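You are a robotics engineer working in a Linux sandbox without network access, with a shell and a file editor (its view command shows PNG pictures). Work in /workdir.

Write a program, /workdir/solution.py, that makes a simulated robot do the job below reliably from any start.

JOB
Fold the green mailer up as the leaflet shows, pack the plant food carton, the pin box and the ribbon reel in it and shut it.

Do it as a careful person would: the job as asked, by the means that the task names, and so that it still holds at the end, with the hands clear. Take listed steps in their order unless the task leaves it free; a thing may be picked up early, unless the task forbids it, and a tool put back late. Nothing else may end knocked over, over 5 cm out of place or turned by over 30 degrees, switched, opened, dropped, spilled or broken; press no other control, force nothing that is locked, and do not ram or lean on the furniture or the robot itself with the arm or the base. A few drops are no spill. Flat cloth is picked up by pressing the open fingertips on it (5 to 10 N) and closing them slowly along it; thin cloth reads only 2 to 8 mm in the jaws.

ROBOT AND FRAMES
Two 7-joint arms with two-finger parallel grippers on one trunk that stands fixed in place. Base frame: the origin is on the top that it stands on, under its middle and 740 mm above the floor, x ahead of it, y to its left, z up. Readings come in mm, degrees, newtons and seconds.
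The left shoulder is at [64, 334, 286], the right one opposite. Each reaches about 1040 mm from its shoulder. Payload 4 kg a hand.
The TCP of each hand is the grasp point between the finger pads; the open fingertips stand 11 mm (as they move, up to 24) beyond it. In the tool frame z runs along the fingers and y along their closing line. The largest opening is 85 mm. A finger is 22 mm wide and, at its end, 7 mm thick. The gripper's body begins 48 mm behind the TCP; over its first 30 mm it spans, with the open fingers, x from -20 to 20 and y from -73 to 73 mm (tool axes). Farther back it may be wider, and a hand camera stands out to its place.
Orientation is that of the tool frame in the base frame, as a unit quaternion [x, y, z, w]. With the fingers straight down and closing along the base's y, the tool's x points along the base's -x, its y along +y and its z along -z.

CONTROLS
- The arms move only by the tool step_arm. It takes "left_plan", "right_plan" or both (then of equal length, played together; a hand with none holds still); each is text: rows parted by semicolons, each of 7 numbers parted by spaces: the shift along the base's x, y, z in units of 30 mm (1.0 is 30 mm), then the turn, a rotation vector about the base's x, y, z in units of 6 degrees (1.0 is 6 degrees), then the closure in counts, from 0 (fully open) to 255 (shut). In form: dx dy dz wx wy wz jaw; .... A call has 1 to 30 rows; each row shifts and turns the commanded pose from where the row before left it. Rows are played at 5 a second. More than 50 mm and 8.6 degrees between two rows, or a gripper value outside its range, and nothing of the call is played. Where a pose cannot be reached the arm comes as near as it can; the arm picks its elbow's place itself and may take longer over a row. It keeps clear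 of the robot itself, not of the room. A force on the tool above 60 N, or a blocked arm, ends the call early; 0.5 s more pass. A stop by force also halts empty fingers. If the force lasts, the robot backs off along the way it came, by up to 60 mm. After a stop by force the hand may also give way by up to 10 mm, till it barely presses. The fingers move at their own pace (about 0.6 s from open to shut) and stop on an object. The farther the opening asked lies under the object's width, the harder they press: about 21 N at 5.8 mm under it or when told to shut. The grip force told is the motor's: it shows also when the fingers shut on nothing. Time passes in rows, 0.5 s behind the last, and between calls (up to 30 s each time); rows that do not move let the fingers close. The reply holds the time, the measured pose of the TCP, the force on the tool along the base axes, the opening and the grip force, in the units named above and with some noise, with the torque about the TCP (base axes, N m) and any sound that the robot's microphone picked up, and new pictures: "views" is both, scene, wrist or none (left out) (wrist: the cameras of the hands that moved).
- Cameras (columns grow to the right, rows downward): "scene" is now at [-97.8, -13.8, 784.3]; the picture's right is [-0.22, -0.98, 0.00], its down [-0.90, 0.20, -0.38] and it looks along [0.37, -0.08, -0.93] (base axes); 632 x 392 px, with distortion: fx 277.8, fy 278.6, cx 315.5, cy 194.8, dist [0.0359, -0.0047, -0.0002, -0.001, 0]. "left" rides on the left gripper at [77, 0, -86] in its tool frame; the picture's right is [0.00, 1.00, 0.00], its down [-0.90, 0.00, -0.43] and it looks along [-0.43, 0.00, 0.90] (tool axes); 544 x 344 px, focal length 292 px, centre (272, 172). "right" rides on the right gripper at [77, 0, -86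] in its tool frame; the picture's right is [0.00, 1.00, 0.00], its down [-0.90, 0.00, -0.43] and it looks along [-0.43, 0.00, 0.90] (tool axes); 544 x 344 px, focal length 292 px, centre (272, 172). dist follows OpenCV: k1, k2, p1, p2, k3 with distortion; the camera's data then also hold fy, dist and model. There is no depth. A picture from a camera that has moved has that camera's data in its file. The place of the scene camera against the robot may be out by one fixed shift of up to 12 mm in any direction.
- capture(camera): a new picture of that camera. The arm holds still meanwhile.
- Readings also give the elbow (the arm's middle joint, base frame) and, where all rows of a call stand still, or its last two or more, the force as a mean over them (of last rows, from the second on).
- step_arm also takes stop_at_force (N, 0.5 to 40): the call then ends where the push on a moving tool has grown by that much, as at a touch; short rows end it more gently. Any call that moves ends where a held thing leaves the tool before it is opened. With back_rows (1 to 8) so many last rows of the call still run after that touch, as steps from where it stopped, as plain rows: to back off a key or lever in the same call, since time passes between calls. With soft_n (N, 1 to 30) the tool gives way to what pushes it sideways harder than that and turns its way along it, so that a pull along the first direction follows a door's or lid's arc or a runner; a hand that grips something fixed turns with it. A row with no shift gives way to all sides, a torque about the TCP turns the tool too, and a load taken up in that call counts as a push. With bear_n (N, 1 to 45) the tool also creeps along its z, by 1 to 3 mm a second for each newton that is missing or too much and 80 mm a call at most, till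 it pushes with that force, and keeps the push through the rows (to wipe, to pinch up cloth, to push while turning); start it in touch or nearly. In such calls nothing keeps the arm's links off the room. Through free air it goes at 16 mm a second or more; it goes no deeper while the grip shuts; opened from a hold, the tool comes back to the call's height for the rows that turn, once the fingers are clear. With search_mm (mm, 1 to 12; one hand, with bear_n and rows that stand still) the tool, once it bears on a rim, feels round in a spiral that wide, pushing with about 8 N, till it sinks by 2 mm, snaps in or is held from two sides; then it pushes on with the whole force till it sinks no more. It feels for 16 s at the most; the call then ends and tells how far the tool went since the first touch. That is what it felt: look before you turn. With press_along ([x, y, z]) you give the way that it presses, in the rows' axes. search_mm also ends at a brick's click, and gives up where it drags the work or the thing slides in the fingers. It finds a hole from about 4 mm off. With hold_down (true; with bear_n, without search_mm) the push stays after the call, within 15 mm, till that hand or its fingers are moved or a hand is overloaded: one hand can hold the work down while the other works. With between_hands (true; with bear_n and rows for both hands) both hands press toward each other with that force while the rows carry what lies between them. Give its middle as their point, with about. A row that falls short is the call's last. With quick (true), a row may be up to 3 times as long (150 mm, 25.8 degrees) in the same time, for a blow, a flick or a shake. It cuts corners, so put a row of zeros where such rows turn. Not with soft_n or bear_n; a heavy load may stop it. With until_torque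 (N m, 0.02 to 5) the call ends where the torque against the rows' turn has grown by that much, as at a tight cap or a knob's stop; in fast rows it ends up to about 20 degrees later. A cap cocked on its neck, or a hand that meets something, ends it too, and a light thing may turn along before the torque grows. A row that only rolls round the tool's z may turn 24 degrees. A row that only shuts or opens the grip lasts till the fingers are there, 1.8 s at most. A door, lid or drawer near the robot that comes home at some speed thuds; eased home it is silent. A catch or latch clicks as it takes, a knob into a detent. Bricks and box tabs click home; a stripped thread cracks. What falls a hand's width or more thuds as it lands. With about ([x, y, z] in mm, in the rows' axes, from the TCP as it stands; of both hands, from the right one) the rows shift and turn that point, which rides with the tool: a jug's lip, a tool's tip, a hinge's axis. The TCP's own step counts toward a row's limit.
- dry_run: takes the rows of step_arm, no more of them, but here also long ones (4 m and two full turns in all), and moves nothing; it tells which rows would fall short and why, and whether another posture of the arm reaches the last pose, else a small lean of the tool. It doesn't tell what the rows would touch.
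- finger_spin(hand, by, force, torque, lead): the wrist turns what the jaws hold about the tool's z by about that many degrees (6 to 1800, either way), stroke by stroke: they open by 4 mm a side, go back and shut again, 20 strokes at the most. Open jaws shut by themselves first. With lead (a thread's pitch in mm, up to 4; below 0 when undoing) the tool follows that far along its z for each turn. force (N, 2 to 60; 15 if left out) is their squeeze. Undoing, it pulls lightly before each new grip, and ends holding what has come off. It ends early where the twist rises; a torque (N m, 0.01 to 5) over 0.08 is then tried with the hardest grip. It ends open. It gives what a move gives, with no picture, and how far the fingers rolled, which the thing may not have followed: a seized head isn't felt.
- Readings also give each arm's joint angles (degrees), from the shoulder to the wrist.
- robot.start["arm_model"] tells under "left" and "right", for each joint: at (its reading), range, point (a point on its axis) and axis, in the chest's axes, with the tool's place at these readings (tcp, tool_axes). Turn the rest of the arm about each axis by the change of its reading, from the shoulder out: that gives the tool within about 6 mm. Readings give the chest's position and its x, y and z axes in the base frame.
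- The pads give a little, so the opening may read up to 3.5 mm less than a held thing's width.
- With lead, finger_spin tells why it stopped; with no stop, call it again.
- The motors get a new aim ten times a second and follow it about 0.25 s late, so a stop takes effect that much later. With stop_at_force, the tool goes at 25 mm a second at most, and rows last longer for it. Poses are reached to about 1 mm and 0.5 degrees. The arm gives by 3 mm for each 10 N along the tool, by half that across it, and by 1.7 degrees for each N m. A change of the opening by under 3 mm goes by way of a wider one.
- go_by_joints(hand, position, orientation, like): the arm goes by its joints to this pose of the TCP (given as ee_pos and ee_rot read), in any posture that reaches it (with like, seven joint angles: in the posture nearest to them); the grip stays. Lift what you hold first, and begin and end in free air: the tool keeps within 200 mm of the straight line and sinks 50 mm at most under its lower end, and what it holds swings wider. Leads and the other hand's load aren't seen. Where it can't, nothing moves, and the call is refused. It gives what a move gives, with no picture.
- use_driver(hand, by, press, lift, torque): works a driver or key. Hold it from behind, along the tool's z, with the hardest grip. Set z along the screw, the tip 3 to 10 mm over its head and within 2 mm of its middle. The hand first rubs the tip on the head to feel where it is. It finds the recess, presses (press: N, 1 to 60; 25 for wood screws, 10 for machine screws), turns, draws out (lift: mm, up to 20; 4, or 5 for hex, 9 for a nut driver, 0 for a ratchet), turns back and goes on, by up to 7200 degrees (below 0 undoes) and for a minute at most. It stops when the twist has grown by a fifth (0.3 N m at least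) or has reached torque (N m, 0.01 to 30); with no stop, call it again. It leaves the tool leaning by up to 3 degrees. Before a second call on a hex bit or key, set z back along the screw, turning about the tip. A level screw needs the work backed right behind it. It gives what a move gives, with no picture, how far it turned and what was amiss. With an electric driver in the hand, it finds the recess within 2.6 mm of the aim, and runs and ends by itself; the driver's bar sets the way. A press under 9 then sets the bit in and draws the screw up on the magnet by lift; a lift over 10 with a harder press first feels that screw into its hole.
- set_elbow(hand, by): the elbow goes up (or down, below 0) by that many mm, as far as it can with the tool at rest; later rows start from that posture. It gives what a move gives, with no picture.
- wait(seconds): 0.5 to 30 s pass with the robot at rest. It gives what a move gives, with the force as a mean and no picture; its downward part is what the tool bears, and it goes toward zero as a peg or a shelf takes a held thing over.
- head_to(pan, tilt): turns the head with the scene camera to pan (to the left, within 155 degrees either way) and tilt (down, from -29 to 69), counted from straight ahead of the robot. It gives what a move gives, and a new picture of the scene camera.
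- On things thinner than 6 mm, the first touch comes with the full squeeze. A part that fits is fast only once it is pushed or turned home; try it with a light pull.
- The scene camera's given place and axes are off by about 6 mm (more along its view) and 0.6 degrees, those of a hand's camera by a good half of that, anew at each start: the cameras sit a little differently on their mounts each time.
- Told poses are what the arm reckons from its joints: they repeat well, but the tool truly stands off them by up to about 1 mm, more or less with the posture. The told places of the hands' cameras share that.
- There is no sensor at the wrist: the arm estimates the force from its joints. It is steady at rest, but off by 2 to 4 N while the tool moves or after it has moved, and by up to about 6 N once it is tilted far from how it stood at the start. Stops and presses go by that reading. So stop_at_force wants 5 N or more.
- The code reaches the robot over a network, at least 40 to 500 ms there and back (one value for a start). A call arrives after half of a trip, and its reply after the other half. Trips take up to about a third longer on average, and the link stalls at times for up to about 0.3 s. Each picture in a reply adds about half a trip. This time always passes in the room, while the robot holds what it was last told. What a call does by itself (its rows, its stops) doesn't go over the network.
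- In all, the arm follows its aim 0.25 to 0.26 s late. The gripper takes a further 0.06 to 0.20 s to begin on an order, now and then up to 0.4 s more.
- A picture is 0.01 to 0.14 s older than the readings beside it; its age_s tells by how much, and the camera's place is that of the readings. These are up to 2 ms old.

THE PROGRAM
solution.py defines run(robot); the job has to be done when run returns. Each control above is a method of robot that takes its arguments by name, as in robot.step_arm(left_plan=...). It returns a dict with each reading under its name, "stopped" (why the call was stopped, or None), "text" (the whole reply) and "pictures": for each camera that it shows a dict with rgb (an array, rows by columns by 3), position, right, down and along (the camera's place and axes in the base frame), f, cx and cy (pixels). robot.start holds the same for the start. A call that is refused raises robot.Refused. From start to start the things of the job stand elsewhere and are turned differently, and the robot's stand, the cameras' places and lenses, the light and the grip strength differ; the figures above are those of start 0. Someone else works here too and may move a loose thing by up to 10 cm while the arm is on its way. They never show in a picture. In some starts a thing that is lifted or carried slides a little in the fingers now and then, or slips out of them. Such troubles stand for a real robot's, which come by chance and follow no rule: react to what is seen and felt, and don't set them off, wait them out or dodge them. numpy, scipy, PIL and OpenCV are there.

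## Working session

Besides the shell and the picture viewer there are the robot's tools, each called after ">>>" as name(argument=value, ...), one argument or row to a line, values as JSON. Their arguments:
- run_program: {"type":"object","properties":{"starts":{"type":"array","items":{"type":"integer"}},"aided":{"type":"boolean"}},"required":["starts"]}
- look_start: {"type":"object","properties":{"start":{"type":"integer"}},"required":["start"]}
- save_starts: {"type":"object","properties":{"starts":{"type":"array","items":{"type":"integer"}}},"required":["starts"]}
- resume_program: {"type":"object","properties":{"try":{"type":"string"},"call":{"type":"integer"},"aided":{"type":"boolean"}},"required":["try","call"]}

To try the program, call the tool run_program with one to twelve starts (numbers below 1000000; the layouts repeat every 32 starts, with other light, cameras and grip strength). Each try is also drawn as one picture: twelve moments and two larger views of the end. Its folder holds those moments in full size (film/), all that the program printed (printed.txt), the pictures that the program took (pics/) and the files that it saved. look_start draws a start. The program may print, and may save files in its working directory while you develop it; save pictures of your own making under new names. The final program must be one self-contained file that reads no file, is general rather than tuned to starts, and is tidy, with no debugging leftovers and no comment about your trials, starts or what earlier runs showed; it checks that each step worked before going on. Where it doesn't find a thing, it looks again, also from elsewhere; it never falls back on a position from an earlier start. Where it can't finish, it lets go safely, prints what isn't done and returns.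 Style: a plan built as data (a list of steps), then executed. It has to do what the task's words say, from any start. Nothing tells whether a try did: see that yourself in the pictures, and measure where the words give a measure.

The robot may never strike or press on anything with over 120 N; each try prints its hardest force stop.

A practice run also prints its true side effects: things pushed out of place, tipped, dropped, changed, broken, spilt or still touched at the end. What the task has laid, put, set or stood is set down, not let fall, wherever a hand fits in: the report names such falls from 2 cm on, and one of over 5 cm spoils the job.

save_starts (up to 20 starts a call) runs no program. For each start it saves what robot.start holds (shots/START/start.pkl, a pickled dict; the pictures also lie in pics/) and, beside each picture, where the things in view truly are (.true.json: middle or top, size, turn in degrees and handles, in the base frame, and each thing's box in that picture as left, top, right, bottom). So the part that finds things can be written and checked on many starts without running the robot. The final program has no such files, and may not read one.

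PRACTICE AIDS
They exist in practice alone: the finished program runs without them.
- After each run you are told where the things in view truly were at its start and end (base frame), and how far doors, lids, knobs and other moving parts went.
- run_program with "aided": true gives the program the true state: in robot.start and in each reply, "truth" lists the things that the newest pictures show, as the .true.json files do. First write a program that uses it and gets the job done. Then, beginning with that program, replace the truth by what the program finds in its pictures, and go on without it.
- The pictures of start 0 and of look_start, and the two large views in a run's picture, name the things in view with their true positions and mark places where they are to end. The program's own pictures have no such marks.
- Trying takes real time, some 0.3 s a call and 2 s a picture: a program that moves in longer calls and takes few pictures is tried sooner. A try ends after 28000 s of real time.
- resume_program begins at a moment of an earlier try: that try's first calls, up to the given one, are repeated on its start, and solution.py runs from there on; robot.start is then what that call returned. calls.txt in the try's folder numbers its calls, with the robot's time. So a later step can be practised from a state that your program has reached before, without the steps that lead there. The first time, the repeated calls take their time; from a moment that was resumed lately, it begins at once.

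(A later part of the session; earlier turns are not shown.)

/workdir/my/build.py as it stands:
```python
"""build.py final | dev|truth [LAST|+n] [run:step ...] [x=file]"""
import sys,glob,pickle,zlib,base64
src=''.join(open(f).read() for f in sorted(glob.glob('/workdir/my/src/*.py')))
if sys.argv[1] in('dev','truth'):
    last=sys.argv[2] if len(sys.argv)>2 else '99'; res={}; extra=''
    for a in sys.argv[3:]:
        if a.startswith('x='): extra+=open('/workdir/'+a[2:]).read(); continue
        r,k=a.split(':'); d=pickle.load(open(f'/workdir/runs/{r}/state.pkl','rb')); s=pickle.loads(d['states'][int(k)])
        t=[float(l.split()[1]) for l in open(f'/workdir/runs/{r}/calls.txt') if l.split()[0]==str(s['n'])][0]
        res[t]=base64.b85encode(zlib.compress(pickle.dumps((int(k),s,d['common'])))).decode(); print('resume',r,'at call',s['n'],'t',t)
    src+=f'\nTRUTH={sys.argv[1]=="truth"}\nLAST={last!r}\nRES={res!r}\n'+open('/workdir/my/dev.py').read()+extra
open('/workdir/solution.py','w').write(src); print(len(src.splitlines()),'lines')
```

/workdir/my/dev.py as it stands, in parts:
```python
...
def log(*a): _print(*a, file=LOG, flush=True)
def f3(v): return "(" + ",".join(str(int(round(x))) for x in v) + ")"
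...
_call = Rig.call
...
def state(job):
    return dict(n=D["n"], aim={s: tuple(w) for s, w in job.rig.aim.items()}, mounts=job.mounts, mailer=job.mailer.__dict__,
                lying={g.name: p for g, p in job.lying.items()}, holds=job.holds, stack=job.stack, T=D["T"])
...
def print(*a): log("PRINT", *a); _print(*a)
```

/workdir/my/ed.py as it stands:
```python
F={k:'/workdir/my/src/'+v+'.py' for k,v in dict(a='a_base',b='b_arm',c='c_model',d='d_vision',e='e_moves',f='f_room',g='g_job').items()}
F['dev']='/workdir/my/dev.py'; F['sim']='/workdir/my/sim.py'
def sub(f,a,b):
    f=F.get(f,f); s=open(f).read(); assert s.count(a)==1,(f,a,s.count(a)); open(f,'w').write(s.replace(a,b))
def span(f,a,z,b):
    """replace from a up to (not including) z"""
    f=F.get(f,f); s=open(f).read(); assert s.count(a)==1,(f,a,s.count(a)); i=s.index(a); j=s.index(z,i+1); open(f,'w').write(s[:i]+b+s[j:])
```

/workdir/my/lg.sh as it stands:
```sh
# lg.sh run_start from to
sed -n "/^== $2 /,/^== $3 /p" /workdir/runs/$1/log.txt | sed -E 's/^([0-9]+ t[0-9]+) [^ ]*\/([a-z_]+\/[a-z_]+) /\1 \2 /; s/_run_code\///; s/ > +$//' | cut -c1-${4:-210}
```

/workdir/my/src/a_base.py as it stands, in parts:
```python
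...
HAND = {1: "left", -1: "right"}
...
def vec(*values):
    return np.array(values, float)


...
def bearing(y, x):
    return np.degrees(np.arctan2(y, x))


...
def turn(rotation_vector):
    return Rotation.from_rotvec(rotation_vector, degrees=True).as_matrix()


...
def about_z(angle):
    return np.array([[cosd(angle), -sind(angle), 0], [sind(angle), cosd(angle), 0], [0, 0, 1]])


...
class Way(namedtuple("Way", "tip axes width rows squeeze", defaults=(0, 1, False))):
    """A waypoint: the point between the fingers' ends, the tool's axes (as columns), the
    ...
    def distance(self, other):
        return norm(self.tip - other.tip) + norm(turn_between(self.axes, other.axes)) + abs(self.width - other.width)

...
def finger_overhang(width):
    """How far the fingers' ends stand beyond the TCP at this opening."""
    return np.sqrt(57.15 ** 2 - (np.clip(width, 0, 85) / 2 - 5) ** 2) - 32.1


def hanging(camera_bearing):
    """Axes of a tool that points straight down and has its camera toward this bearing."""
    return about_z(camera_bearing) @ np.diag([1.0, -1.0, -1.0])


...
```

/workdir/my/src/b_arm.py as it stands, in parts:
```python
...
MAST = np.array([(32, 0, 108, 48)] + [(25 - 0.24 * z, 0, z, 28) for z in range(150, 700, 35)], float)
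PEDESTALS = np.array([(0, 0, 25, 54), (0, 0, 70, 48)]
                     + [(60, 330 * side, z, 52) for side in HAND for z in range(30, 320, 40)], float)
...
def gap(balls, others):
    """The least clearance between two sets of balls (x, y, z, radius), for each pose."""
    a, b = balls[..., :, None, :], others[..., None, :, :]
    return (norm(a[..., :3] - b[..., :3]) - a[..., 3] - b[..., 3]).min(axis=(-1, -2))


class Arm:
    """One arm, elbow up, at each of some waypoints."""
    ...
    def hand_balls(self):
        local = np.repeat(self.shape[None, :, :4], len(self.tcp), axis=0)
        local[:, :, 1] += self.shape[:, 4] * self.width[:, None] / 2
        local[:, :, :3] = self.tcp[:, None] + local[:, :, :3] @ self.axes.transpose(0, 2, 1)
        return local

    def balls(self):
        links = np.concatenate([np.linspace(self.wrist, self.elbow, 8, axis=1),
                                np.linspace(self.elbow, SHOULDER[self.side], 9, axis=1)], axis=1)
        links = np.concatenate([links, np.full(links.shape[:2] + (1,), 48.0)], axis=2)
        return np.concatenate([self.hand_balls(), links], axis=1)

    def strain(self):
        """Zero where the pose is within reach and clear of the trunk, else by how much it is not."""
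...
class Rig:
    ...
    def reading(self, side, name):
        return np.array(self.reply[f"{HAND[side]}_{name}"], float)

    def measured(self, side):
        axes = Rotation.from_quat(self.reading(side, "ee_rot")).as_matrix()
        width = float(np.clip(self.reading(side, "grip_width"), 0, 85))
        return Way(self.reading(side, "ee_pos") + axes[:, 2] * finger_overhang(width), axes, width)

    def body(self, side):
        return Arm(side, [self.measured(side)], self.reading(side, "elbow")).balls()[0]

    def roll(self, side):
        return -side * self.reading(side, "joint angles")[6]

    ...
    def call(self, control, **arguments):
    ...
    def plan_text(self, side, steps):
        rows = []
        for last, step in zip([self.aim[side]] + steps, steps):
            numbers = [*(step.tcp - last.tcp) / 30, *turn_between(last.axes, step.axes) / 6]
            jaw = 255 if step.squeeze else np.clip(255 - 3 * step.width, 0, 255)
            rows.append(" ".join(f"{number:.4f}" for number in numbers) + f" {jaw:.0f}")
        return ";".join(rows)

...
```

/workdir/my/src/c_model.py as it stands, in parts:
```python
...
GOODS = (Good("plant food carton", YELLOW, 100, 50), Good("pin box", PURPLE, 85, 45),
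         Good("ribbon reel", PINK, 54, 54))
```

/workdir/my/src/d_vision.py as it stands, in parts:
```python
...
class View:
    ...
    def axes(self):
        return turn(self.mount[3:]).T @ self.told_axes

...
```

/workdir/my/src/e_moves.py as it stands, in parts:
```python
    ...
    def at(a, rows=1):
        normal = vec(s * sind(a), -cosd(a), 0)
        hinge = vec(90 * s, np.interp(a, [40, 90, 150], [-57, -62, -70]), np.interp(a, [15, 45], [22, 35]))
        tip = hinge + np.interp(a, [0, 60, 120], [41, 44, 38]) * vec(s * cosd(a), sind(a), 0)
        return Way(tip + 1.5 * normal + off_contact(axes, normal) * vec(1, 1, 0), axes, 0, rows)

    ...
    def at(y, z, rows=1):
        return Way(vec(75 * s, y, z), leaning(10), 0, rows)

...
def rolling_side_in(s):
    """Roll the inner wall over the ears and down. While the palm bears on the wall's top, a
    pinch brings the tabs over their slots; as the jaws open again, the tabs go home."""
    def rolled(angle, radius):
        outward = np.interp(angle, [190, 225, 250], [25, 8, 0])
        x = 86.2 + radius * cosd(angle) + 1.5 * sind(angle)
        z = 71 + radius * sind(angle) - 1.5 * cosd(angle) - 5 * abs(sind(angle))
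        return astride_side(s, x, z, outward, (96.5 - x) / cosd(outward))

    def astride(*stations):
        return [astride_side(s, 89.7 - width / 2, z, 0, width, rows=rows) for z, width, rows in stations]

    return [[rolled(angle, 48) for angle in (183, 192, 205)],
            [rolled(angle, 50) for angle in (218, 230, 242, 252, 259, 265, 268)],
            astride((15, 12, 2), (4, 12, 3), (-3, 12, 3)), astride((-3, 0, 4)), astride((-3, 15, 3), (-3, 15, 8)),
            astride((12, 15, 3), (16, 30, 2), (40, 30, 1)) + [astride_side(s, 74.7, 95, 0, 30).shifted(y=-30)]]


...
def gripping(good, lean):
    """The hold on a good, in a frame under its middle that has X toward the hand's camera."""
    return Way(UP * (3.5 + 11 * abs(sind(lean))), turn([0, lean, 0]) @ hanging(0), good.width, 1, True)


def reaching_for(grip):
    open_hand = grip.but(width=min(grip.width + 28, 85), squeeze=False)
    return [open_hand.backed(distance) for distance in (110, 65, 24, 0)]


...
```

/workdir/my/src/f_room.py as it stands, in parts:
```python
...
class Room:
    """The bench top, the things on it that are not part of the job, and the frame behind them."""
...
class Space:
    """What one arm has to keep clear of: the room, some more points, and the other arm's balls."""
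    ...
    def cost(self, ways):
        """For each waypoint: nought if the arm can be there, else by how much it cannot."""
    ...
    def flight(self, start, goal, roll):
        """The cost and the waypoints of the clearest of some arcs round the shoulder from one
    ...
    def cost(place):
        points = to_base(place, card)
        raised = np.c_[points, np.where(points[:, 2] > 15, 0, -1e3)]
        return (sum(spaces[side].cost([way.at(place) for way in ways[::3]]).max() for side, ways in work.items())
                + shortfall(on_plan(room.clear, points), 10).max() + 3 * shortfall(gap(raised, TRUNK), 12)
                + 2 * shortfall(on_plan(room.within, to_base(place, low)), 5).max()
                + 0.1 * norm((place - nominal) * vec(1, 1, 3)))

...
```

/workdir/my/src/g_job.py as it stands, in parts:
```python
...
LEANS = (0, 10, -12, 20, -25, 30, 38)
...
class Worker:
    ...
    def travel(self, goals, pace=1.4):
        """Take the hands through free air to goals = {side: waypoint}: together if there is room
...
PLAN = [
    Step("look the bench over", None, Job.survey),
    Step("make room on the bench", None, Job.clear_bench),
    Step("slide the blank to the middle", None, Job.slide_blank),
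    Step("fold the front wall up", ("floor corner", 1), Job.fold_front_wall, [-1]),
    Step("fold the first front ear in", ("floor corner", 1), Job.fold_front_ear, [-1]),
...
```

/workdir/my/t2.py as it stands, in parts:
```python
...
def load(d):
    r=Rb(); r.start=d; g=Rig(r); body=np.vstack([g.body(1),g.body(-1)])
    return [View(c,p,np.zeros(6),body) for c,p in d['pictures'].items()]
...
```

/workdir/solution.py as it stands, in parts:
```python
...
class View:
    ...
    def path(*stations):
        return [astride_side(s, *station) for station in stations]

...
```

```bash
cd /workdir; r=$(ls runs | tail -1); echo $r; sh my/lg.sh $r 13 17 170 | grep -v "travel\|let_go\|press |\|take_hold"
```

```text
046_start3
== 13 roll the first side wall in (call 173, cpu 1)
175 t313 fold_side | l (95,8,83) F(-1,-3,3) w76 | (r F(-2,1,30)) >  LWT=10 LIW=58 LOW=89 LBE=89 LFE=91  
176 t314 fold_side | l (70,7,70) F(2,-2,1) w60 | (r F(-2,1,31)) >  LWT=14 LIW=76 LOW=90 LBE=92  
177 t317 fold_side | l (70,8,47) F(-2,-3,0) w57 | (r F(-2,0,31)) >  LIW=106 LWT=11  
178 t319 fold_side | l (88,8,24) F(-2,0,6) w16 | (r F(-2,0,30)) >  [90.4 45.9 126.0 tabX 78.5 z 7.9]  
179 t321 fold_side | l (89,7,14) F(4,2,24) w14 | (r F(-2,0,30)) >  [89.6 70.2 105.5 tabX 81.5 z 5.1]  
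180 t323 fold_side | l (92,7,13) F(8,4,25) w10 | (r F(-2,1,30)) >  [90.0 69.9 110.1 tabX 86.6 z 4.9]  
181 t327 fold_side | l (91,7,15) F(0,1,2) w16 | (r F(-2,1,30)) >  [90.4 65.5 110.9 tabX 82.5 z 5.5]  
182 t329 fold_side | l (90,-22,100) F(0,-1,0) w30 | (r F(-2,1,30)) >  LIW=71 LWT=38 LOW=51  
  FIT 0.94 (308,-140,91) err[-1.0, -0.6, 0.5] LFE=91/88 LWT=41/38 RBE=95/89
188 t335 fold_side | l (70,8,69) F(3,-1,1) w59 | (r F(-2,1,30)) >  LOW=90  
189 t337 fold_side | l (69,8,47) F(-2,-2,1) w57 | (r F(-2,1,31)) >  LIW=78 LWT=41  
190 t339 fold_side | l (89,8,21) F(-2,0,0) w13 | (r F(-2,1,30)) >  [90.2 56.5 119.1 tabX 82.1 z 6.5]  
191 t342 fold_side | l (89,7,13) F(3,3,23) w13 | (r F(-2,1,30)) >  [90.0 69.2 107.4 tabX 82.6 z 5.1]  
192 t344 fold_side | l (91,7,13) F(6,5,24) w9 | (r F(-2,1,30)) >  [89.9 70.2 109.8 tabX 86.6 z 4.9]  
193 t347 fold_side | l (91,7,14) F(-2,2,1) w16 | (r F(-2,1,30)) >  [90.1 67.1 109.7 tabX 82.9 z 5.3]  
194 t349 fold_side | l (90,-23,100) F(0,1,-2) w30 | (r F(0,1,31)) >  LIW=71 LWT=40 LOW=52  
  FIT 0.94 (308,-140,90) err[-1.8, -0.8, 0.4] LFE=91/89 RFE=93/90 RBE=96/89
200 t356 fold_side | l (69,8,69) F(3,0,2) w59 | (r F(0,1,31)) >  LOW=90 LFE=92  
201 t357 fold_side | l (70,7,46) F(0,-1,1) w58 | (r F(0,2,31)) >  LIW=76 LWT=42  
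202 t359 fold_side | l (89,7,21) F(1,-2,0) w14 | (r F(0,1,31)) >  [90.1 57.4 117.5 tabX 81.2 z 6.5]  
203 t361 fold_side | l (89,7,13) F(4,3,24) w13 | (r F(-1,1,31)) >  [89.7 69.6 107.1 tabX 82.7 z 5.1]  
204 t362 fold_side | l (90,6,13) F(6,4,24) w11 | (r F(-1,1,31)) >  [89.8 69.5 108.8 tabX 84.6 z 5.0]  
205 t366 fold_side | l (91,6,14) F(0,0,2) w15 | (r F(-1,1,31)) >  [90.4 64.8 112.3 tabX 83.4 z 5.5]  
206 t369 fold_side | l (90,-23,100) F(-1,0,-2) w30 | (r F(0,2,31)) >  LIW=71 LWT=40 LOW=52  
  FIT 0.94 (309,-140,91) err[-1.0, -0.8, 0.5] LFE=91/88 RFE=93/90 RBE=96/89
212 t375 fold_side | l (69,8,69) F(3,-2,1) w59 | (r F(0,1,32)) >  LOW=90  
213 t376 fold_side | l (69,8,46) F(1,-2,1) w58 | (r F(0,1,31)) >  LIW=76 LWT=42  
214 t378 fold_side | l (89,8,22) F(0,-2,2) w13 | (r F(0,1,32)) >  [90.2 57.8 118.0 tabX 82.3 z 6.4]  
215 t380 fold_side | l (89,6,13) F(4,2,24) w13 | (r F(0,1,32)) >  [89.7 69.7 106.8 tabX 82.5 z 5.1]  
216 t382 fold_side | l (91,6,13) F(7,3,25) w10 | (r F(-1,1,32)) >  [89.9 69.9 110.2 tabX 86.8 z 4.9]  
217 t386 fold_side | l (90,7,15) F(0,0,3) w15 | (r F(-1,1,32)) >  [90.3 66.4 110.0 tabX 82.5 z 5.4]  
218 t388 fold_side | l (90,-22,101) F(-2,0,-2) w30 | (r F(-1,1,31)) >  LIW=71 LWT=40 LOW=52  
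  FIT 0.93 (309,-140,91) err[-1.1, -1.0, 0.6] LFE=91/88 RBE=95/89
FAILED 13 roll the first side wall in
223 t392 give_up/recover | l (135,-45,218) F(-1,-1,-2) w85 | (r F(-1,1,32))
PRINT Not done: roll the first side wall in
```

```bash
cd /workdir && python3 - <<'E'
import sys; sys.path.insert(0,'/workdir/my')
from ed import *
sub('e','''            astride((15, 12, 2), (4, 12, 3), (-3, 12, 3)), astride((-3, 0, 4)), astride((-3, 15, 3), (-3, 15, 8)),
            astride((12, 15, 3), (16, 30, 2), (40, 30, 1))''','''            astride((20, 14, 1), (20, 7, 2), (20, 7, 2)), astride((10, 7, 3)), astride((4, 7, 2)), astride((-2, 7, 2)), astride((-6, 7, 2), (-6, 7, 5)),
            astride((6, 7, 2), (8, 30, 3), (40, 30, 1))''')
E
python3 my/build.py dev 16 044_start3:13 044_start19:13 044_start23:13
```

```text
resume 044_start3 at call 173 t 306.9
resume 044_start19 at call 153 t 246.6
resume 044_start23 at call 175 t 367.0
1925 lines
```

>>> resume_program(
  try="runs/044_start3",
  call=173,
  aided=true,
)

```text
start 3: the program ran to its end; ended at 387 s after 51 calls; force stops 0; side effects: sample box right side is still touched; sample box right inner is still touched; picture: runs/047_start3/film.png
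truly, at the start (base frame, mm): green mailer middle [254.0, -255.0, 2.0], turned 96.0 degrees; plant food carton middle [80.0, -550.0, 8.0], turned 147.0 degrees; green mailer inside top [250.0, -255.0, 3.0], turned 96.0 degrees; pin box middle [266.0, 106.0, 8.0], turned -128.0 degrees; ribbon reel middle [22.0, 128.0, 8.0], turned -20.0 degrees; green mailer left front ear middle [356.0, -360.0, 2.0], turned to -0.0 degrees (shut 90.0, open 0.0); green mailer left inner wall middle [276.0, -457.0, 2.0], turned to 0.0 degrees (shut 90.0, open 0.0); green mailer left wall top middle [272.0, -420.0, 2.0], turned to 0.0 degrees (shut 90.0, open 0.0); green mailer left outer wall middle [268.0, -382.0, 2.0], turned to -0.0 degrees (shut 90.0, open 0.0); green mailer front wall middle [345.0, -245.0, 2.0], turned to -0.0 degrees (shut 90.0, open 0.0); green mailer left back ear middle [177.0, -379.0, 2.0], turned to 0.0 degrees (shut 90.0, open 0.0); green mailer right front ear middle [331.0, -131.0, 2.0], turned to -0.0 degrees (shut 90.0, open 0.0); green mailer back wall middle [164.0, -265.0, 2.0], turned to -0.0 degrees (shut 90.0, open 0.0); green mailer right wall top middle [237.0, -90.0, 2.0], turned to 0.0 degrees (shut 90.0, open 0.0); green mailer right inner wall middle [233.0, -53.0, 2.0], turned to 0.0 degrees (shut 90.0, open 0.0); green mailer right outer wall middle [241.0, -128.0, 2.0], turned to -0.0 degrees (shut 90.0, open 0.0)
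truly, at the end (base frame, mm): green mailer middle [243.0, 31.0, 2.0], turned 90.0 degrees; plant food carton middle [80.0, -550.0, 8.0], turned 147.0 degrees; green mailer inside top [239.0, 31.0, 3.0], turned 90.0 degrees; pin box middle [252.0, -583.0, 8.0], turned 120.0 degrees; ribbon reel middle [312.0, 294.0, 8.0], turned 11.0 degrees; green mailer right wall top middle [243.0, 121.0, 71.0], turned to 82.3 degrees (shut 90.0, open 0.0); green mailer right inner wall middle [243.0, 117.0, 37.0], turned to 98.1 degrees (shut 90.0, open 0.0); green mailer right outer wall middle [243.0, 124.0, 36.0], turned to 89.8 degrees (shut 90.0, open 0.0); green mailer right front ear middle [276.0, 121.0, 36.0], turned to 89.5 degrees (shut 90.0, open 0.0); green mailer right back ear middle [208.0, 120.0, 37.0], turned to 89.5 degrees (shut 90.0, open 0.0); green mailer right lid wing middle [172.0, 138.0, 125.0], turned to 0.1 degrees (shut 90.0, open 0.0); green mailer front wall middle [302.0, 31.0, 36.0], turned to 86.4 degrees (shut 90.0, open 0.0); green mailer back wall middle [183.0, 30.0, 36.0], turned to 83.4 degrees (shut 90.0, open 0.0); green mailer lid middle [173.0, 30.0, 125.0], turned to 0.1 degrees (shut 90.0, open 0.0); green mailer left lid wing middle [174.0, -77.0, 124.0], turned to 0.3 degrees (shut 90.0, open 0.0); green mailer left wall top middle [244.0, -60.0, 71.0], turned to 84.3 degrees (shut 90.0, open 0.0)
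truly, parts that move: green mailer left front ear turns from 90 (shut) to 0 (open) degrees: -0 at the start, -0 to 90.3 on the way, 89.5 at the end; green mailer left inner wall turns from 90 (shut) to 0 (open) degrees: 0 at the start, 0 to 124.3 on the way, 95.1 at the end; green mailer left wall top turns from 90 (shut) to 0 (open) degrees: 0 at the start, -0.1 to 85.3 on the way, 84.3 at the end; green mailer left outer wall turns from 90 (shut) to 0 (open) degrees: -0 at the start, -0 to 90.4 on the way, 89.6 at the end; green mailer front wall turns from 90 (shut) to 0 (open) degrees: -0 at the start, -0 to 86.4 on the way, 86.4 at the end; green mailer left back ear turns from 90 (shut) to 0 (open) degrees: 0 at the start, 0 to 90.4 on the way, 89.5 at the end; green mailer right front ear turns from 90 (shut) to 0 (open) degrees: -0 at the start, -0 to 92.8 on the way, 89.5 at the end; green mailer back wall turns from 90 (shut) to 0 (open) degrees: -0 at the start, -0 to 85.3 on the way, 83.4 at the end
```

```bash
cd /workdir; r=$(ls runs | tail -1); echo $r; sh my/lg.sh $r 13 17 170 | grep -v "travel\|let_go\|press |\|take_hold" | head -40
```

```text
047_start3
== 13 roll the first side wall in (call 173, cpu 1)
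175 t313 fold_side | l (95,8,83) F(-2,-2,2) w76 | (r F(0,1,31)) >  LWT=10 LIW=58 LOW=89 LBE=89 LFE=91  
176 t314 fold_side | l (70,7,70) F(2,0,2) w60 | (r F(0,1,30)) >  LWT=12 LIW=77 LBE=92  
177 t316 fold_side | l (70,7,47) F(1,0,1) w56 | (r F(-2,1,31)) >  LIW=108 LWT=10  
178 t318 fold_side | l (89,7,24) F(0,-1,4) w14 | (r F(-2,1,30)) >  [90.4 48.0 125.4 tabX 80.1 z 7.5]  
179 t320 fold_side | l (89,9,24) F(0,0,0) w13 >  [90.4 52.0 123.2 tabX 82.0 z 7.0] stopped in row 2 (left hand): the held thing left the tool; the commanded pose is now t
180 t321 fold_side/after_stop | l (91,8,25) F(2,1,-1) w10 | r (-90,26,5) F(-5,1,28) w3 >  [90.4 57.4 121.4 tabX 85.8 z 6.2]  
181 t322 fold_side | l (91,8,20) F(5,1,8) w9 | (r F(-5,1,28)) >  [90.4 59.6 119.9 tabX 86.5 z 6.0]  
182 t323 fold_side | l (91,7,16) F(7,1,13) w9 | (r F(-5,1,28)) >  [90.4 60.4 119.3 tabX 86.7 z 5.9]  
183 t324 fold_side | l (91,6,13) F(8,3,22) w9 | (r F(-5,1,28)) >  [89.7 80.8 99.5 tabX 86.7 z 3.7]  {'heard': 'click, click'}
184 t326 fold_side | l (91,5,13) F(0,-1,2) w9 >  [89.8 81.1 99.2 tabX 86.6 z 3.6] stopped in row 4 (left hand): the held thing left the tool; the commanded pose is now th
185 t327 fold_side/after_stop | l (91,5,12) F(0,-1,3) w10 | r (-90,25,5) F(-1,1,3) w3 >  [89.7 83.5 96.8 tabX 86.6 z 3.3] stopped in row 4 (left hand): the held thing lef
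186 t328 after_stop/after_stop | l (91,6,12) F(9,2,30) w9 | r (-90,25,5) F(-5,0,33) w3 >  [89.6 84.2 96.1 tabX 86.6 z 3.3]  
187 t331 fold_side | l (90,-22,100) F(-1,-1,-2) w30 | (r F(-5,0,32)) >  [89.6 83.8 95.5 tabX 85.4 z 3.3]  
  FIT 0.88 (308,-141,91) err[-1.7, -1.6, 0.7] LWT=91/84 RFE=94/90 RBE=95/89
== 14 slide the box to the middle (call 191, cpu 1)
  FIT 0.85 (308,-140,91) err[-1.6, -0.9, 0.8] LFE=85/90 LWT=91/84
201 t350 carry | l (260,59,44) F(-5,-2,9) w10 >  @gre=244,29,2,90,1  
  FIT 0.84 (240,31,91) err[-1.6, -1.0, 0.6] LFE=83/90 LWT=90/82 LIW=94/97
== 15 roll the second side wall in (call 206, cpu 2)
211 t369 fold_side | r (-95,8,83) F(-2,1,2) w76 >  RWT=10 RIW=55 ROW=90  
212 t370 fold_side | r (-69,8,70) F(-4,1,-1) w59 >  RWT=13 RIW=76  
213 t372 fold_side | (l F(-1,-3,8)) | r (-69,9,46) F(-2,1,1) w57 >  RIW=107 RWT=11  
214 t374 fold_side | (l F(-1,-3,7)) | r (-88,9,22) F(2,0,4) w15 >  [90.4 48.5 124.3 tabX 79.4 z 7.6]  
215 t376 fold_side | (l F(-1,-2,8)) | r (-91,9,25) F(-2,-1,0) w10 >  [90.4 57.3 121.6 tabX 86.0 z 6.2]  
216 t378 fold_side | (l F(0,-2,9)) | r (-90,9,18) F(-5,-1,10) w9 >  [90.4 59.9 119.7 tabX 86.6 z 6.0]  
217 t378 fold_side | (l F(1,-1,8)) | r (-90,9,15) F(-6,0,16) w9 >  [90.3 61.0 118.7 tabX 86.7 z 5.9]  
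218 t380 fold_side | (l F(1,-1,10)) | r (-91,8,12) F(-7,2,26) w10 >  [89.8 81.0 99.3 tabX 86.6 z 3.6]  {'heard': 'click, click'}
219 t382 fold_side | (l F(1,-1,8)) | r (-90,8,11) F(-7,2,34) w10 >  [89.6 85.3 95.1 tabX 86.7 z 3.1]  
220 t385 fold_side | (l F(1,-2,7)) | r (-90,-21,101) F(-2,1,0) w30 >  [89.6 84.3 95.1 tabX 85.5 z 3.3]  
  FIT 0.79 (241,32,91) err[-1.7, 0.9, 1.0] L=-4/0 LFE=83/90 LWT=90/82 LIW=94/98 RWT=88/84 RIW=92/95
END 16 224 {'scene': [-2.2, -2.9, 23.2, 0.6, 0.2, -0.3], 'left': [-1.8, -1.4, 1.3, 0.2, 0.2, -0.2], 'right': [2.4, 0.0, -4.2, 0.2, 0.3, -0.5]}
```

```bash
cd /workdir && python3 - <<'E'
import sys; sys.path.insert(0,'/workdir/my')
from ed import *
sub('e','astride((20, 14, 1), (20, 7, 2), (20, 7, 2)), astride((10, 7, 3)), astride((4, 7, 2)), astride((-2, 7, 2)), astride((-6, 7, 2), (-6, 7, 5)),','astride((20, 7, 1), (20, 7, 3)), astride((10, 7, 2), (-5, 7, 6), (-5, 7, 4)),')
sub('e','''Roll the inner wall over the ears and down. While the palm bears on the wall's top, a
    pinch brings the tabs over their slots; as the jaws open again, the tabs go home."""''','''Roll the inner wall over the ears and down. A light pinch, in which the layers can still
    slide, brings the tabs over their slots, and the palm pushes them home."""''')
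E
cat > my/load.py <<'E'
import glob,pickle,json,sys,os
exec(''.join(open(f).read() for f in sorted(glob.glob('/workdir/my/src/*.py'))))
np.set_printoptions(precision=1,suppress=True,linewidth=170)
def way_of(r,side):
    h=HAND[side]; A=Rotation.from_quat(r[h+'_ee_rot']).as_matrix(); w=float(np.clip(r[h+'_grip_width'],0,85))
    return Way(np.array(r[h+'_ee_pos'])+A[:,2]*finger_overhang(w),A,w)
E
python3 - <<'E'
exec(open('/workdir/my/load.py').read())
d=pickle.load(open('/workdir/runs/047_start3/state.pkl','rb'))
for n,r in d['arm'][::5]:
    if 'left_elbow' not in r: continue
    o=str(n)
    for s in HAND:
        w=way_of(r,s); a=Arm(s,[w]); e=np.array(r[HAND[s]+'_elbow']); o+=f" | {w.tip.round()} dE {(e-a.elbow[0]).round()} q {np.round(r[HAND[s]+'_joint angles'])}"
    print(o)
st=pickle.load(open('/workdir/shots/0/start.pkl','rb'))
print(st['arm_model']['left'])
E
grep -rn "dry_run" my/*.py | head -5
```

```text
174 | [298. 105. 104.] dE [-14. -62.  -6.] q [ 34.  28.  27. 123. -47.  59.  30.] | [ 283. -230.    5.] dE [-1.  2.  0.] q [ 19.  36.   3. 128. -12.  33.  -6.]
179 | [299. -51.  24.] dE [-55. -59. -13.] q [ 58.  54.  26.  85. -39.  75. -17.] | [ 283. -230.    5.] dE [-1.  3.  0.] q [ 19.  36.   3. 128. -12.  33.  -6.]
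184 | [302. -49.  13.] dE [-55. -58. -14.] q [ 59.  55.  26.  85. -39.  73. -17.] | [ 283. -230.    5.] dE [-1.  2. -0.] q [ 19.  36.   3. 128. -12.  33.  -6.]
199 | [312. -50.  45.] dE [-53. -57. -12.] q [ 59.  51.  26.  85. -37.  74. -19.] | [ 409. -450.  370.] dE [ 7. 22. -0.] q [ -4.  21.  17.  70.   0. 107.  21.]
209 | [245. 121.  44.] dE [-46. -77. -13.] q [ 54.  38.  30. 118. -35.  57.   1.] | [ 286. -103.  215.] dE [ 6. -7.  0.] q [ 39.  11.  -3. 111.  -4.  63. -40.]
214 | [245. 121.  44.] dE [-45. -75. -14.] q [ 53.  38.  30. 118. -35.  58.   1.] | [232. -57.  22.] dE [ 20. -24.  -2.] q [ 35.  43.  -7. 110. -17.  50. -27.]
219 | [245. 121.  44.] dE [-46. -76. -13.] q [ 53.  38.  30. 118. -35.  58.   1.] | [234. -59.  11.] dE [ 20. -23.  -1.] q [ 35.  44.  -7. 111. -16.  48. -27.]
{'at': [46.7, 22.66, -0.33, 83.39, 0.13, 73.9, 132.94], 'range': [[-175.0, 175.0], [-126.0, 126.0], [-175.0, 175.0], [2.0, 145.0], [-175.0, 175.0], [-117.0, 117.0], [-175.0, 175.0]], 'point': [[60.0, 330.0, -128.3], [63.9, 333.7, 0.0], [124.1, 279.1, 194.2], [175.1, 215.8, 388.3], [306.9, 64.8, 330.7], [376.2, -9.8, 301.4], [376.1, -10.0, 134.0]], 'axis': [[0.0, 0.0, -1.0], [0.7277, 0.6859, 0.0], [0.2642, -0.2803, 0.9228], [0.7314, 0.682, -0.0022], [0.655, -0.7033, -0.2765], [0.7318, 0.6815, -0.0001], [0.0005, -0.0006, -1.0]], 'slides': [False, False, False, False, False, False, False], 'tcp': [376.2, -10.1, -8.1], 'tool_axes': [[-1.0, -0.0004, -0.0005], [-0.0004, 1.0, -0.0006], [0.0005, -0.0006, -1.0]]}
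my/dev.py:29:    if control == "dry_run": log(D["n"], "DRY", reply.get("text", "")[:300].replace("\n", " ")); return reply
```

```bash
cd /workdir && cat > my/x2.py <<'E'
def probe(self):
    rng = np.random.default_rng(int(self.rig.reading(1, "ee_pos")[0] * 10) + int(abs(self.mailer.place[1]))); out = []; rig = self.rig
    empty = Room.__new__(Room); empty.points = np.array([[2000., 0, 0]]); empty.back = (vec(1, 0, 0), np.inf)
    for side in HAND:
        for x, y in ((410, 450), (250, 680)):
            self.travel({side: Way(vec(410, 450 * side, 370), turn([0, 18, 0]) @ hanging(0), 85), -side: Way(vec(x, -y * side, 370), about_z(bearing((330 - y) * side, x - 60) * (x < 400)) @ turn([0, 18, 0]) @ hanging(0), 85)})
            for s in HAND:
                log("elbow", f3(rig.reading(s, "elbow") - Arm(s, [rig.aim[s]]).elbow[0]), f3(rig.reading(s, "joint angles")))
                r = rig.call("set_elbow", hand=HAND[s], by=200); log(r["text"][-200:])
                log("elbow", f3(rig.reading(s, "elbow") - Arm(s, [rig.aim[s]]).elbow[0]), f3(rig.reading(s, "joint angles")), rig.aim[s].distance(rig.measured(s)))
            space = Space(empty, side); n = 0
            while n < 90:
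                grip = gripping(GOODS[1], rng.choice(LEANS)).at(vec(rng.uniform(-50, 420), side * rng.uniform(-380, 300), rng.uniform(0, 360)))
                ways = reaching_for(grip)
                if space.cost(ways).max() > 25: continue
                path = space.flight(rig.aim[side], ways[0], rig.roll(side))[1] + ways[1:]
                if len(path) > 30: continue
                r = _call(rig, "dry_run", **{HAND[side] + "_plan": rig.plan_text(side, path)}); n += 1
                out.append(dict(side=side, path=[tuple(w) for w in path], other=rig.body(-side), reply={k: v for k, v in r.items() if k not in ("truth", "pictures")}))
    pickle.dump(out, open("probe.pkl", "wb")); return True
PLAN[1] = PLAN[1]._replace(action=probe)
E
python3 my/build.py dev 2 x=my/x2.py
```

```text
1946 lines
```

>>> run_program(
  starts=[0,1],
  aided=true,
)

```text
start 0: the program ran to its end; ended at 101 s after 376 calls; force stops 0; side effects: none; picture: runs/048_start0/film.png
truly, at the start (base frame, mm): green mailer middle [242.0, -137.0, 2.0], turned 128.0 degrees; plant food carton middle [234.0, -528.0, 8.0], turned -173.0 degrees; green mailer inside top [239.0, -140.0, 3.0], turned 128.0 degrees; pin box middle [308.0, 91.0, 8.0], turned -49.0 degrees; ribbon reel middle [144.0, 170.0, 8.0], turned 125.0 degrees; green mailer front wall middle [313.0, -81.0, 2.0], turned to 0.0 degrees (shut 90.0, open 0.0); green mailer right front ear middle [241.0, 9.0, 2.0], turned to -0.0 degrees (shut 90.0, open 0.0); green mailer left front ear middle [384.0, -172.0, 2.0], turned to -0.0 degrees (shut 90.0, open 0.0); green mailer left inner wall middle [368.0, -297.0, 2.0], turned to 0.0 degrees (shut 90.0, open 0.0); green mailer right outer wall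 middle [163.0, -36.0, 2.0], turned to -0.0 degrees (shut 90.0, open 0.0); green mailer left wall top middle [345.0, -267.0, 2.0], turned to 0.0 degrees (shut 90.0, open 0.0); green mailer left outer wall middle [321.0, -238.0, 2.0], turned to -0.0 degrees (shut 90.0, open 0.0); green mailer right wall top middle [139.0, -7.0, 2.0], turned to 0.0 degrees (shut 90.0, open 0.0); green mailer right inner wall middle [116.0, 23.0, 2.0], turned to 0.0 degrees (shut 90.0, open 0.0); green mailer left back ear middle [243.0, -283.0, 2.0], turned to 0.0 degrees (shut 90.0, open 0.0); green mailer back wall middle [170.0, -193.0, 2.0], turned to -0.0 degrees (shut 90.0, open 0.0)
truly, at the end (base frame, mm): green mailer middle [242.0, -137.0, 2.0], turned 128.0 degrees; plant food carton middle [234.0, -528.0, 8.0], turned -173.0 degrees; green mailer inside top [239.0, -140.0, 3.0], turned 128.0 degrees; pin box middle [308.0, 91.0, 8.0], turned -49.0 degrees; ribbon reel middle [144.0, 170.0, 8.0], turned 125.0 degrees; green mailer left inner wall middle [368.0, -297.0, 2.0], turned to 0.0 degrees (shut 90.0, open 0.0); green mailer left wall top middle [345.0, -267.0, 2.0], turned to 0.0 degrees (shut 90.0, open 0.0); green mailer left outer wall middle [321.0, -238.0, 2.0], turned to -0.0 degrees (shut 90.0, open 0.0); green mailer left back ear middle [243.0, -283.0, 2.0], turned to 0.0 degrees (shut 90.0, open 0.0)
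truly, parts that move: green mailer front wall turns from 90 (shut) to 0 (open) degrees: 0 at the start, 0 to 0 on the way, 0 at the end; green mailer right front ear turns from 90 (shut) to 0 (open) degrees: -0 at the start, -0 to -0 on the way, -0 at the end; green mailer left front ear turns from 90 (shut) to 0 (open) degrees: -0 at the start, -0 to -0 on the way, -0 at the end; green mailer left inner wall turns from 90 (shut) to 0 (open) degrees: 0 at the start, 0 to 0 on the way, 0 at the end; green mailer right outer wall turns from 90 (shut) to 0 (open) degrees: -0 at the start, -0 to -0 on the way, -0 at the end; green mailer left wall top turns from 90 (shut) to 0 (open) degrees: 0 at the start, 0 to 0 on the way, 0 at the end; green mailer left outer wall turns from 90 (shut) to 0 (open) degrees: -0 at the start, -0 to -0 on the way, -0 at the end; green mailer right wall top turns from 90 (shut) to 0 (open) degrees: 0 at the start, 0 to 0 on the way, 0 at the end

start 1: the program ran to its end; ended at 69 s after 376 calls; force stops 0; side effects: none; picture: runs/048_start1/film.png
truly, at the start (base frame, mm): green mailer middle [179.0, -11.0, 2.0], turned 101.0 degrees; plant food carton middle [177.0, -536.0, 8.0], turned 132.0 degrees; green mailer inside top [175.0, -12.0, 3.0], turned 101.0 degrees; pin box middle [329.0, 94.0, 8.0], turned -80.0 degrees; ribbon reel middle [253.0, 281.0, 8.0], turned 44.0 degrees; green mailer left front ear middle [289.0, -107.0, 2.0], turned to -0.0 degrees (shut 90.0, open 0.0); green mailer left inner wall middle [218.0, -210.0, 2.0], turned to 0.0 degrees (shut 90.0, open 0.0); green mailer right front ear middle [244.0, 119.0, 2.0], turned to -0.0 degrees (shut 90.0, open 0.0); green mailer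 left wall top middle [211.0, -174.0, 2.0], turned to 0.0 degrees (shut 90.0, open 0.0); green mailer front wall middle [268.0, 6.0, 2.0], turned to 0.0 degrees (shut 90.0, open 0.0); green mailer left outer wall middle [203.0, -137.0, 2.0], turned to -0.0 degrees (shut 90.0, open 0.0); green mailer right outer wall middle [154.0, 114.0, 2.0], turned to -0.0 degrees (shut 90.0, open 0.0); green mailer right wall top middle [147.0, 152.0, 2.0], turned to 0.0 degrees (shut 90.0, open 0.0); green mailer right inner wall middle [139.0, 188.0, 2.0], turned to 0.0 degrees (shut 90.0, open 0.0)
truly, at the end (base frame, mm): green mailer middle [179.0, -11.0, 2.0], turned 101.0 degrees; plant food carton middle [177.0, -536.0, 8.0], turned 132.0 degrees; green mailer inside top [175.0, -12.0, 3.0], turned 101.0 degrees; pin box middle [329.0, 94.0, 8.0], turned -80.0 degrees; ribbon reel middle [253.0, 281.0, 8.0], turned 44.0 degrees
truly, parts that move: green mailer left front ear turns from 90 (shut) to 0 (open) degrees: -0 at the start, -0 to -0 on the way, -0 at the end; green mailer left inner wall turns from 90 (shut) to 0 (open) degrees: 0 at the start, 0 to 0 on the way, 0 at the end; green mailer right front ear turns from 90 (shut) to 0 (open) degrees: -0 at the start, -0 to -0 on the way, -0 at the end; green mailer left wall top turns from 90 (shut) to 0 (open) degrees: 0 at the start, 0 to 0 on the way, 0 at the end; green mailer front wall turns from 90 (shut) to 0 (open) degrees: 0 at the start, 0 to 0 on the way, 0 at the end; green mailer left outer wall turns from 90 (shut) to 0 (open) degrees: -0 at the start, -0 to -0 on the way, -0 at the end; green mailer right outer wall turns from 90 (shut) to 0 (open) degrees: -0 at the start, -0 to -0 on the way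, -0 at the end; green mailer right wall top turns from 90 (shut) to 0 (open) degrees: 0 at the start, 0 to 0 on the way, 0 at the end
```

```bash
cd /workdir; grep -A30 "^== 1" runs/048_start0/log.txt | grep -v "^[0-9]* t" | cut -c1-220 | head -24; python3 - <<'E'
import pickle
o=pickle.load(open('/workdir/runs/048_start0/probe.pkl','rb'))
seen=0
print(o[0]['reply'])
for x in o[1:40]:
    if len(x['reply']['text'])>150 and seen<4: print({k:v for k,v in x['reply'].items() if k!='text'}); seen+=1
E
```

```text
== 1 make room on the bench (call 5, cpu 4)
elbow (34,-78,-13) (15,25,50,71,-9,108,34)
 22.8, 36.9, 70.6, -5.2, 106.8, 28.1]
right_elbow: [226.0, -314.0, 672.0]
chest position: [-0.1, 0.0, 285.6]
chest axes: [[1.0, 0.0, 0.0], [0.0, 1.0, 0.0], [0.0, 0.0, 1.0]]
head pan, tilt: [0.0, 68.7]
elbow (25,-64,-9) (11,24,42,71,-7,107,30) 0.5488351768008819
elbow (21,55,-7) (8,23,37,71,-5,107,28)
, 676.1]
right hand out of reach, approached as far as the arm can: row 1
chest position: [-0.1, 0.0, 285.6]
chest axes: [[1.0, 0.0, 0.0], [0.0, 1.0, 0.0], [0.0, 0.0, 1.0]]
head pan, tilt: [0.0, 68.7]
elbow (12,32,-2) (0,22,24,70,-2,106,23) 1.2267812572440553
elbow (26,-64,-9) (11,24,42,71,-7,107,30)
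28.4, 41.2, 63.4, -13.6, 111.6, 14.8]
right_elbow: [213.9, -464.0, 653.9]
chest position: [-0.1, 0.0, 285.6]
chest axes: [[1.0, 0.0, 0.0], [0.0, 1.0, 0.0], [0.0, 0.0, 1.0]]
head pan, tilt: [0.0, 68.7]
elbow (17,-46,-5) (5,22,32,70,-4,107,26) 0.428299964623301
elbow (66,26,-11) (-39,28,41,63,-14,112,15)
, 660.0]
{'stopped': None, 'text': 'every row is in reach', 'every row is in reach': ''}
{'stopped': None, 'left hand would fall short': 'row 17, 18, 19, 20, 21, 22, 23, 24, 25, 26, 27, 28, 29 (row 17: the arm would meet the other arm; short by 11.0 mm and 1.0 degrees; no clear posture reaches the last pose from here; it does with the tool turned by [-5.0, -14.0, 0.0] degrees about the base axes)'}
{'stopped': None, 'left hand would fall short': "row 13, 14, 15, 16, 17, 18, 19, 20, 21, 22, 23, 24, 25 (row 13: the arm would meet the robot's body; short by 36.0 mm and 11.0 degrees; no clear posture reaches the last pose from here; it does with the tool turned by [-12.0, -2.0, -9.0] degrees about the base axes)"}
{'stopped': None, 'left hand would fall short': 'row 14 (row 14: joint 4 at its end (1 is at the shoulder); short by 20.0 mm and 0.0 degrees; another posture of the arm reaches the last pose)'}
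```

```bash
cd /workdir && cat > my/t6.py <<'E'
exec(open('/workdir/my/load.py').read())
import re,collections
O=sum((pickle.load(open(f,'rb')) for f in glob.glob('/workdir/runs/*/probe.pkl')),[])
P=[]  # (side, way, other, label)
C=collections.Counter()
for x in O:
    t=x['reply']['text']; path=[Way(*w) for w in x['path']]
    m=re.search(r'\(row (\d+): ([^;]*); short by ([\d.]+) mm and ([\d.]+)',t)
    k=int(m.group(1))-1 if m else len(path); x['why']=m.group(2) if m else 'ok'; x['ways']=path; C[x['why']]+=1
    P+=[(x['side'],w,x['other'],'ok',0) for w in path[2:k]]
    if m: P.append((x['side'],path[k],x['other'],m.group(2),float(m.group(3))))
if __name__=='__main__':
    print(C)
    R=[]
    for s,w,o,l,sh in P:
        a=Arm(s,[w]); b=a.balls(); R.append((gap(b,o)[0],gap(a.hand_balls(),MAST)[0],gap(b[:,-17:-4],MAST)[0],gap(a.hand_balls(),PEDESTALS)[0],a.strain()[0],a.span[0],sh))
    R=np.array(R); L=np.array([p[3] for p in P])
    for l in C:
        print(l,(L==l).sum()); print(np.percentile(R[L==l],[0,1,10,50,90,100],axis=0).T.round())
E
python3 my/t6.py
```

```text
Counter({'ok': 661, 'the arm would meet the other arm': 28, "the arm would meet the robot's body": 28, 'joint 4 at its end (1 is at the shoulder)': 2, 'joint 6 at its end (1 is at the shoulder)': 1})
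ok 11325
[[-23.  35. 121. 402. 564. 564.]
 [-17.   9. 105. 316. 474. 580.]
 [-68.  -1. 154. 277. 321. 378.]
 [ -4.  19.  86. 273. 364. 477.]
 [  0.   0.   0.   0.   0.  25.]
 [232. 283. 400. 544. 627. 739.]
 [  0.   0.   0.   0.   0.   0.]]
the arm would meet the other arm 28
[[-62. -60. -44. -13.  31.  49.]
 [ 51.  59.  98. 158. 243. 289.]
 [-13.  -9.  37.  98. 143. 163.]
 [-31. -26.  -8.   2.  40.  95.]
 [  0.   0.   0.   3.  13.  36.]
 [464. 489. 561. 622. 702. 715.]
 [  3.   4.   9.  24.  53.  59.]]
the arm would meet the robot's body 28
[[ -3.  -1.  20. 110. 280. 328.]
 [-62. -58. -14.  43. 172. 253.]
 [-68. -66. -54.  22. 151. 170.]
 [-18. -16.  -9.  -0.  66. 143.]
 [  0.   0.   3.  13.  23.  67.]
 [252. 254. 396. 468. 633. 686.]
 [  3.   4.   9.  21.  38.  55.]]
joint 6 at its end (1 is at the shoulder) 1
[[ 41.  41.  41.  41.  41.  41.]
 [192. 192. 192. 192. 192. 192.]
 [ 42.  42.  42.  42.  42.  42.]
 [ 35.  35.  35.  35.  35.  35.]
 [ 37.  37.  37.  37.  37.  37.]
 [740. 740. 740. 740. 740. 740.]
 [ 21.  21.  21.  21.  21.  21.]]
joint 4 at its end (1 is at the shoulder) 2
[[334. 335. 350. 415. 480. 496.]
 [ 83.  84.  93. 131. 170. 179.]
 [153. 155. 171. 241. 312. 329.]
 [ 50.  50.  51.  51.  52.  52.]
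 [ 22.  22.  23.  24.  24.  25.]
 [230. 230. 231. 231. 232. 233.]
 [ 20.  20.  20.  20.  20.  20.]]
```

```bash
cd /workdir && python3 - <<'E'
__name__='x'
exec(open('/workdir/my/t6.py').read())
def feats(s,w,o):
    a=Arm(s,[w]); b=a.balls(); return vec(gap(b,o)[0],gap(a.hand_balls(),MAST)[0],gap(b[:,-17:-4],MAST)[0],gap(a.hand_balls(),PEDESTALS)[0],a.strain()[0]),a
n=0
for s,w,o,l,sh in P:
    if l!='ok':
        f,a=feats(s,w,o)
        if f[:4].min()>0: print(s,l[-9:],sh,'tip',(w.tip*vec(1,s,1)).round(),'wr',(a.wrist[0]*vec(1,s,1)).round(),'cam',(w.axes[:,0]*vec(1,s,1)).round(1),f.round())
import collections
for lo,hi in((-99,0),(0,5),(5,10),(10,20),(20,30),(30,50),(50,999)):
    c=collections.Counter(x['why']=='ok' for x in O if lo<=min(feats(x['side'],w,x['other'])[0][:4].min() for w in x['ways'][-14:])<hi); print(lo,hi,dict(c))
E
```

```text
1 other arm 30.0 tip [  21. -281.   68.] wr [ -71. -219.  374.] cam [-0.8  0.5 -0.3] [ 42. 146.   5.   2.   3.]
1 other arm 45.0 tip [ 168. -290.   69.] wr [ 195. -228.  387.] cam [-0.4 -0.9  0.2] [ 17. 206. 152.  10.   0.]
1 ot's body 22.0 tip [  71. -267.   68.] wr [  98. -159.  374.] cam [ 0.2  0.9 -0.3] [ 44. 107. 107.  10.   0.]
1 other arm 48.0 tip [ 119. -163.  124.] wr [ -38. -269.  388.] cam [-0.7 -0.5 -0.6] [18. 80. 28.  2.  3.]
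-1 ot's body 11.0 tip [  84. -218.    8.] wr [ -45. -172.  303.] cam [ 0.9 -0.3  0.4] [60. 97.  6.  1.  4.]
-1 shoulder) 21.0 tip [  -9. -284.  370.] wr [  -9. -284.  694.] cam [-1.   0.1  0. ] [ 41. 192.  42.  35.  37.]
1 shoulder) 20.0 tip [160. 186.   9.] wr [288. 286. 290.] cam [ 0.7  0.5 -0.5] [496. 179. 329.  52.  22.]
1 other arm 10.0 tip [  90. -210.  127.] wr [ 153. -204.  446.] cam [-1.  -0.2  0.2] [ 17. 111. 147.  11.   0.]
1 other arm 39.0 tip [  -1. -214.  242.] wr [ -39. -256.  562.] cam [-0.7 -0.7 -0.2] [ 12. 137.  41.   7.   0.]
1 other arm 21.0 tip [  47. -201.  126.] wr [ -12. -235.  444.] cam [0.9 0.3 0.2] [ 30. 101.  47.   2.   3.]
-1 shoulder) 20.0 tip [137. 230.   7.] wr [150. 120. 313.] cam [ 0.1 -0.9 -0.3] [334.  83. 153.  50.  25.]
-1 ot's body 27.0 tip [  26. -187.   97.] wr [ 189. -303.  353.] cam [ 0.6 -0.5 -0.6] [ 12.  98. 124.   4.   1.]
-99 0 {True: 48, False: 55}
0 5 {True: 12, False: 1}
5 10 {True: 11, False: 1}
10 20 {True: 22}
20 30 {True: 30}
30 50 {True: 61}
50 999 {True: 477, False: 2}
```

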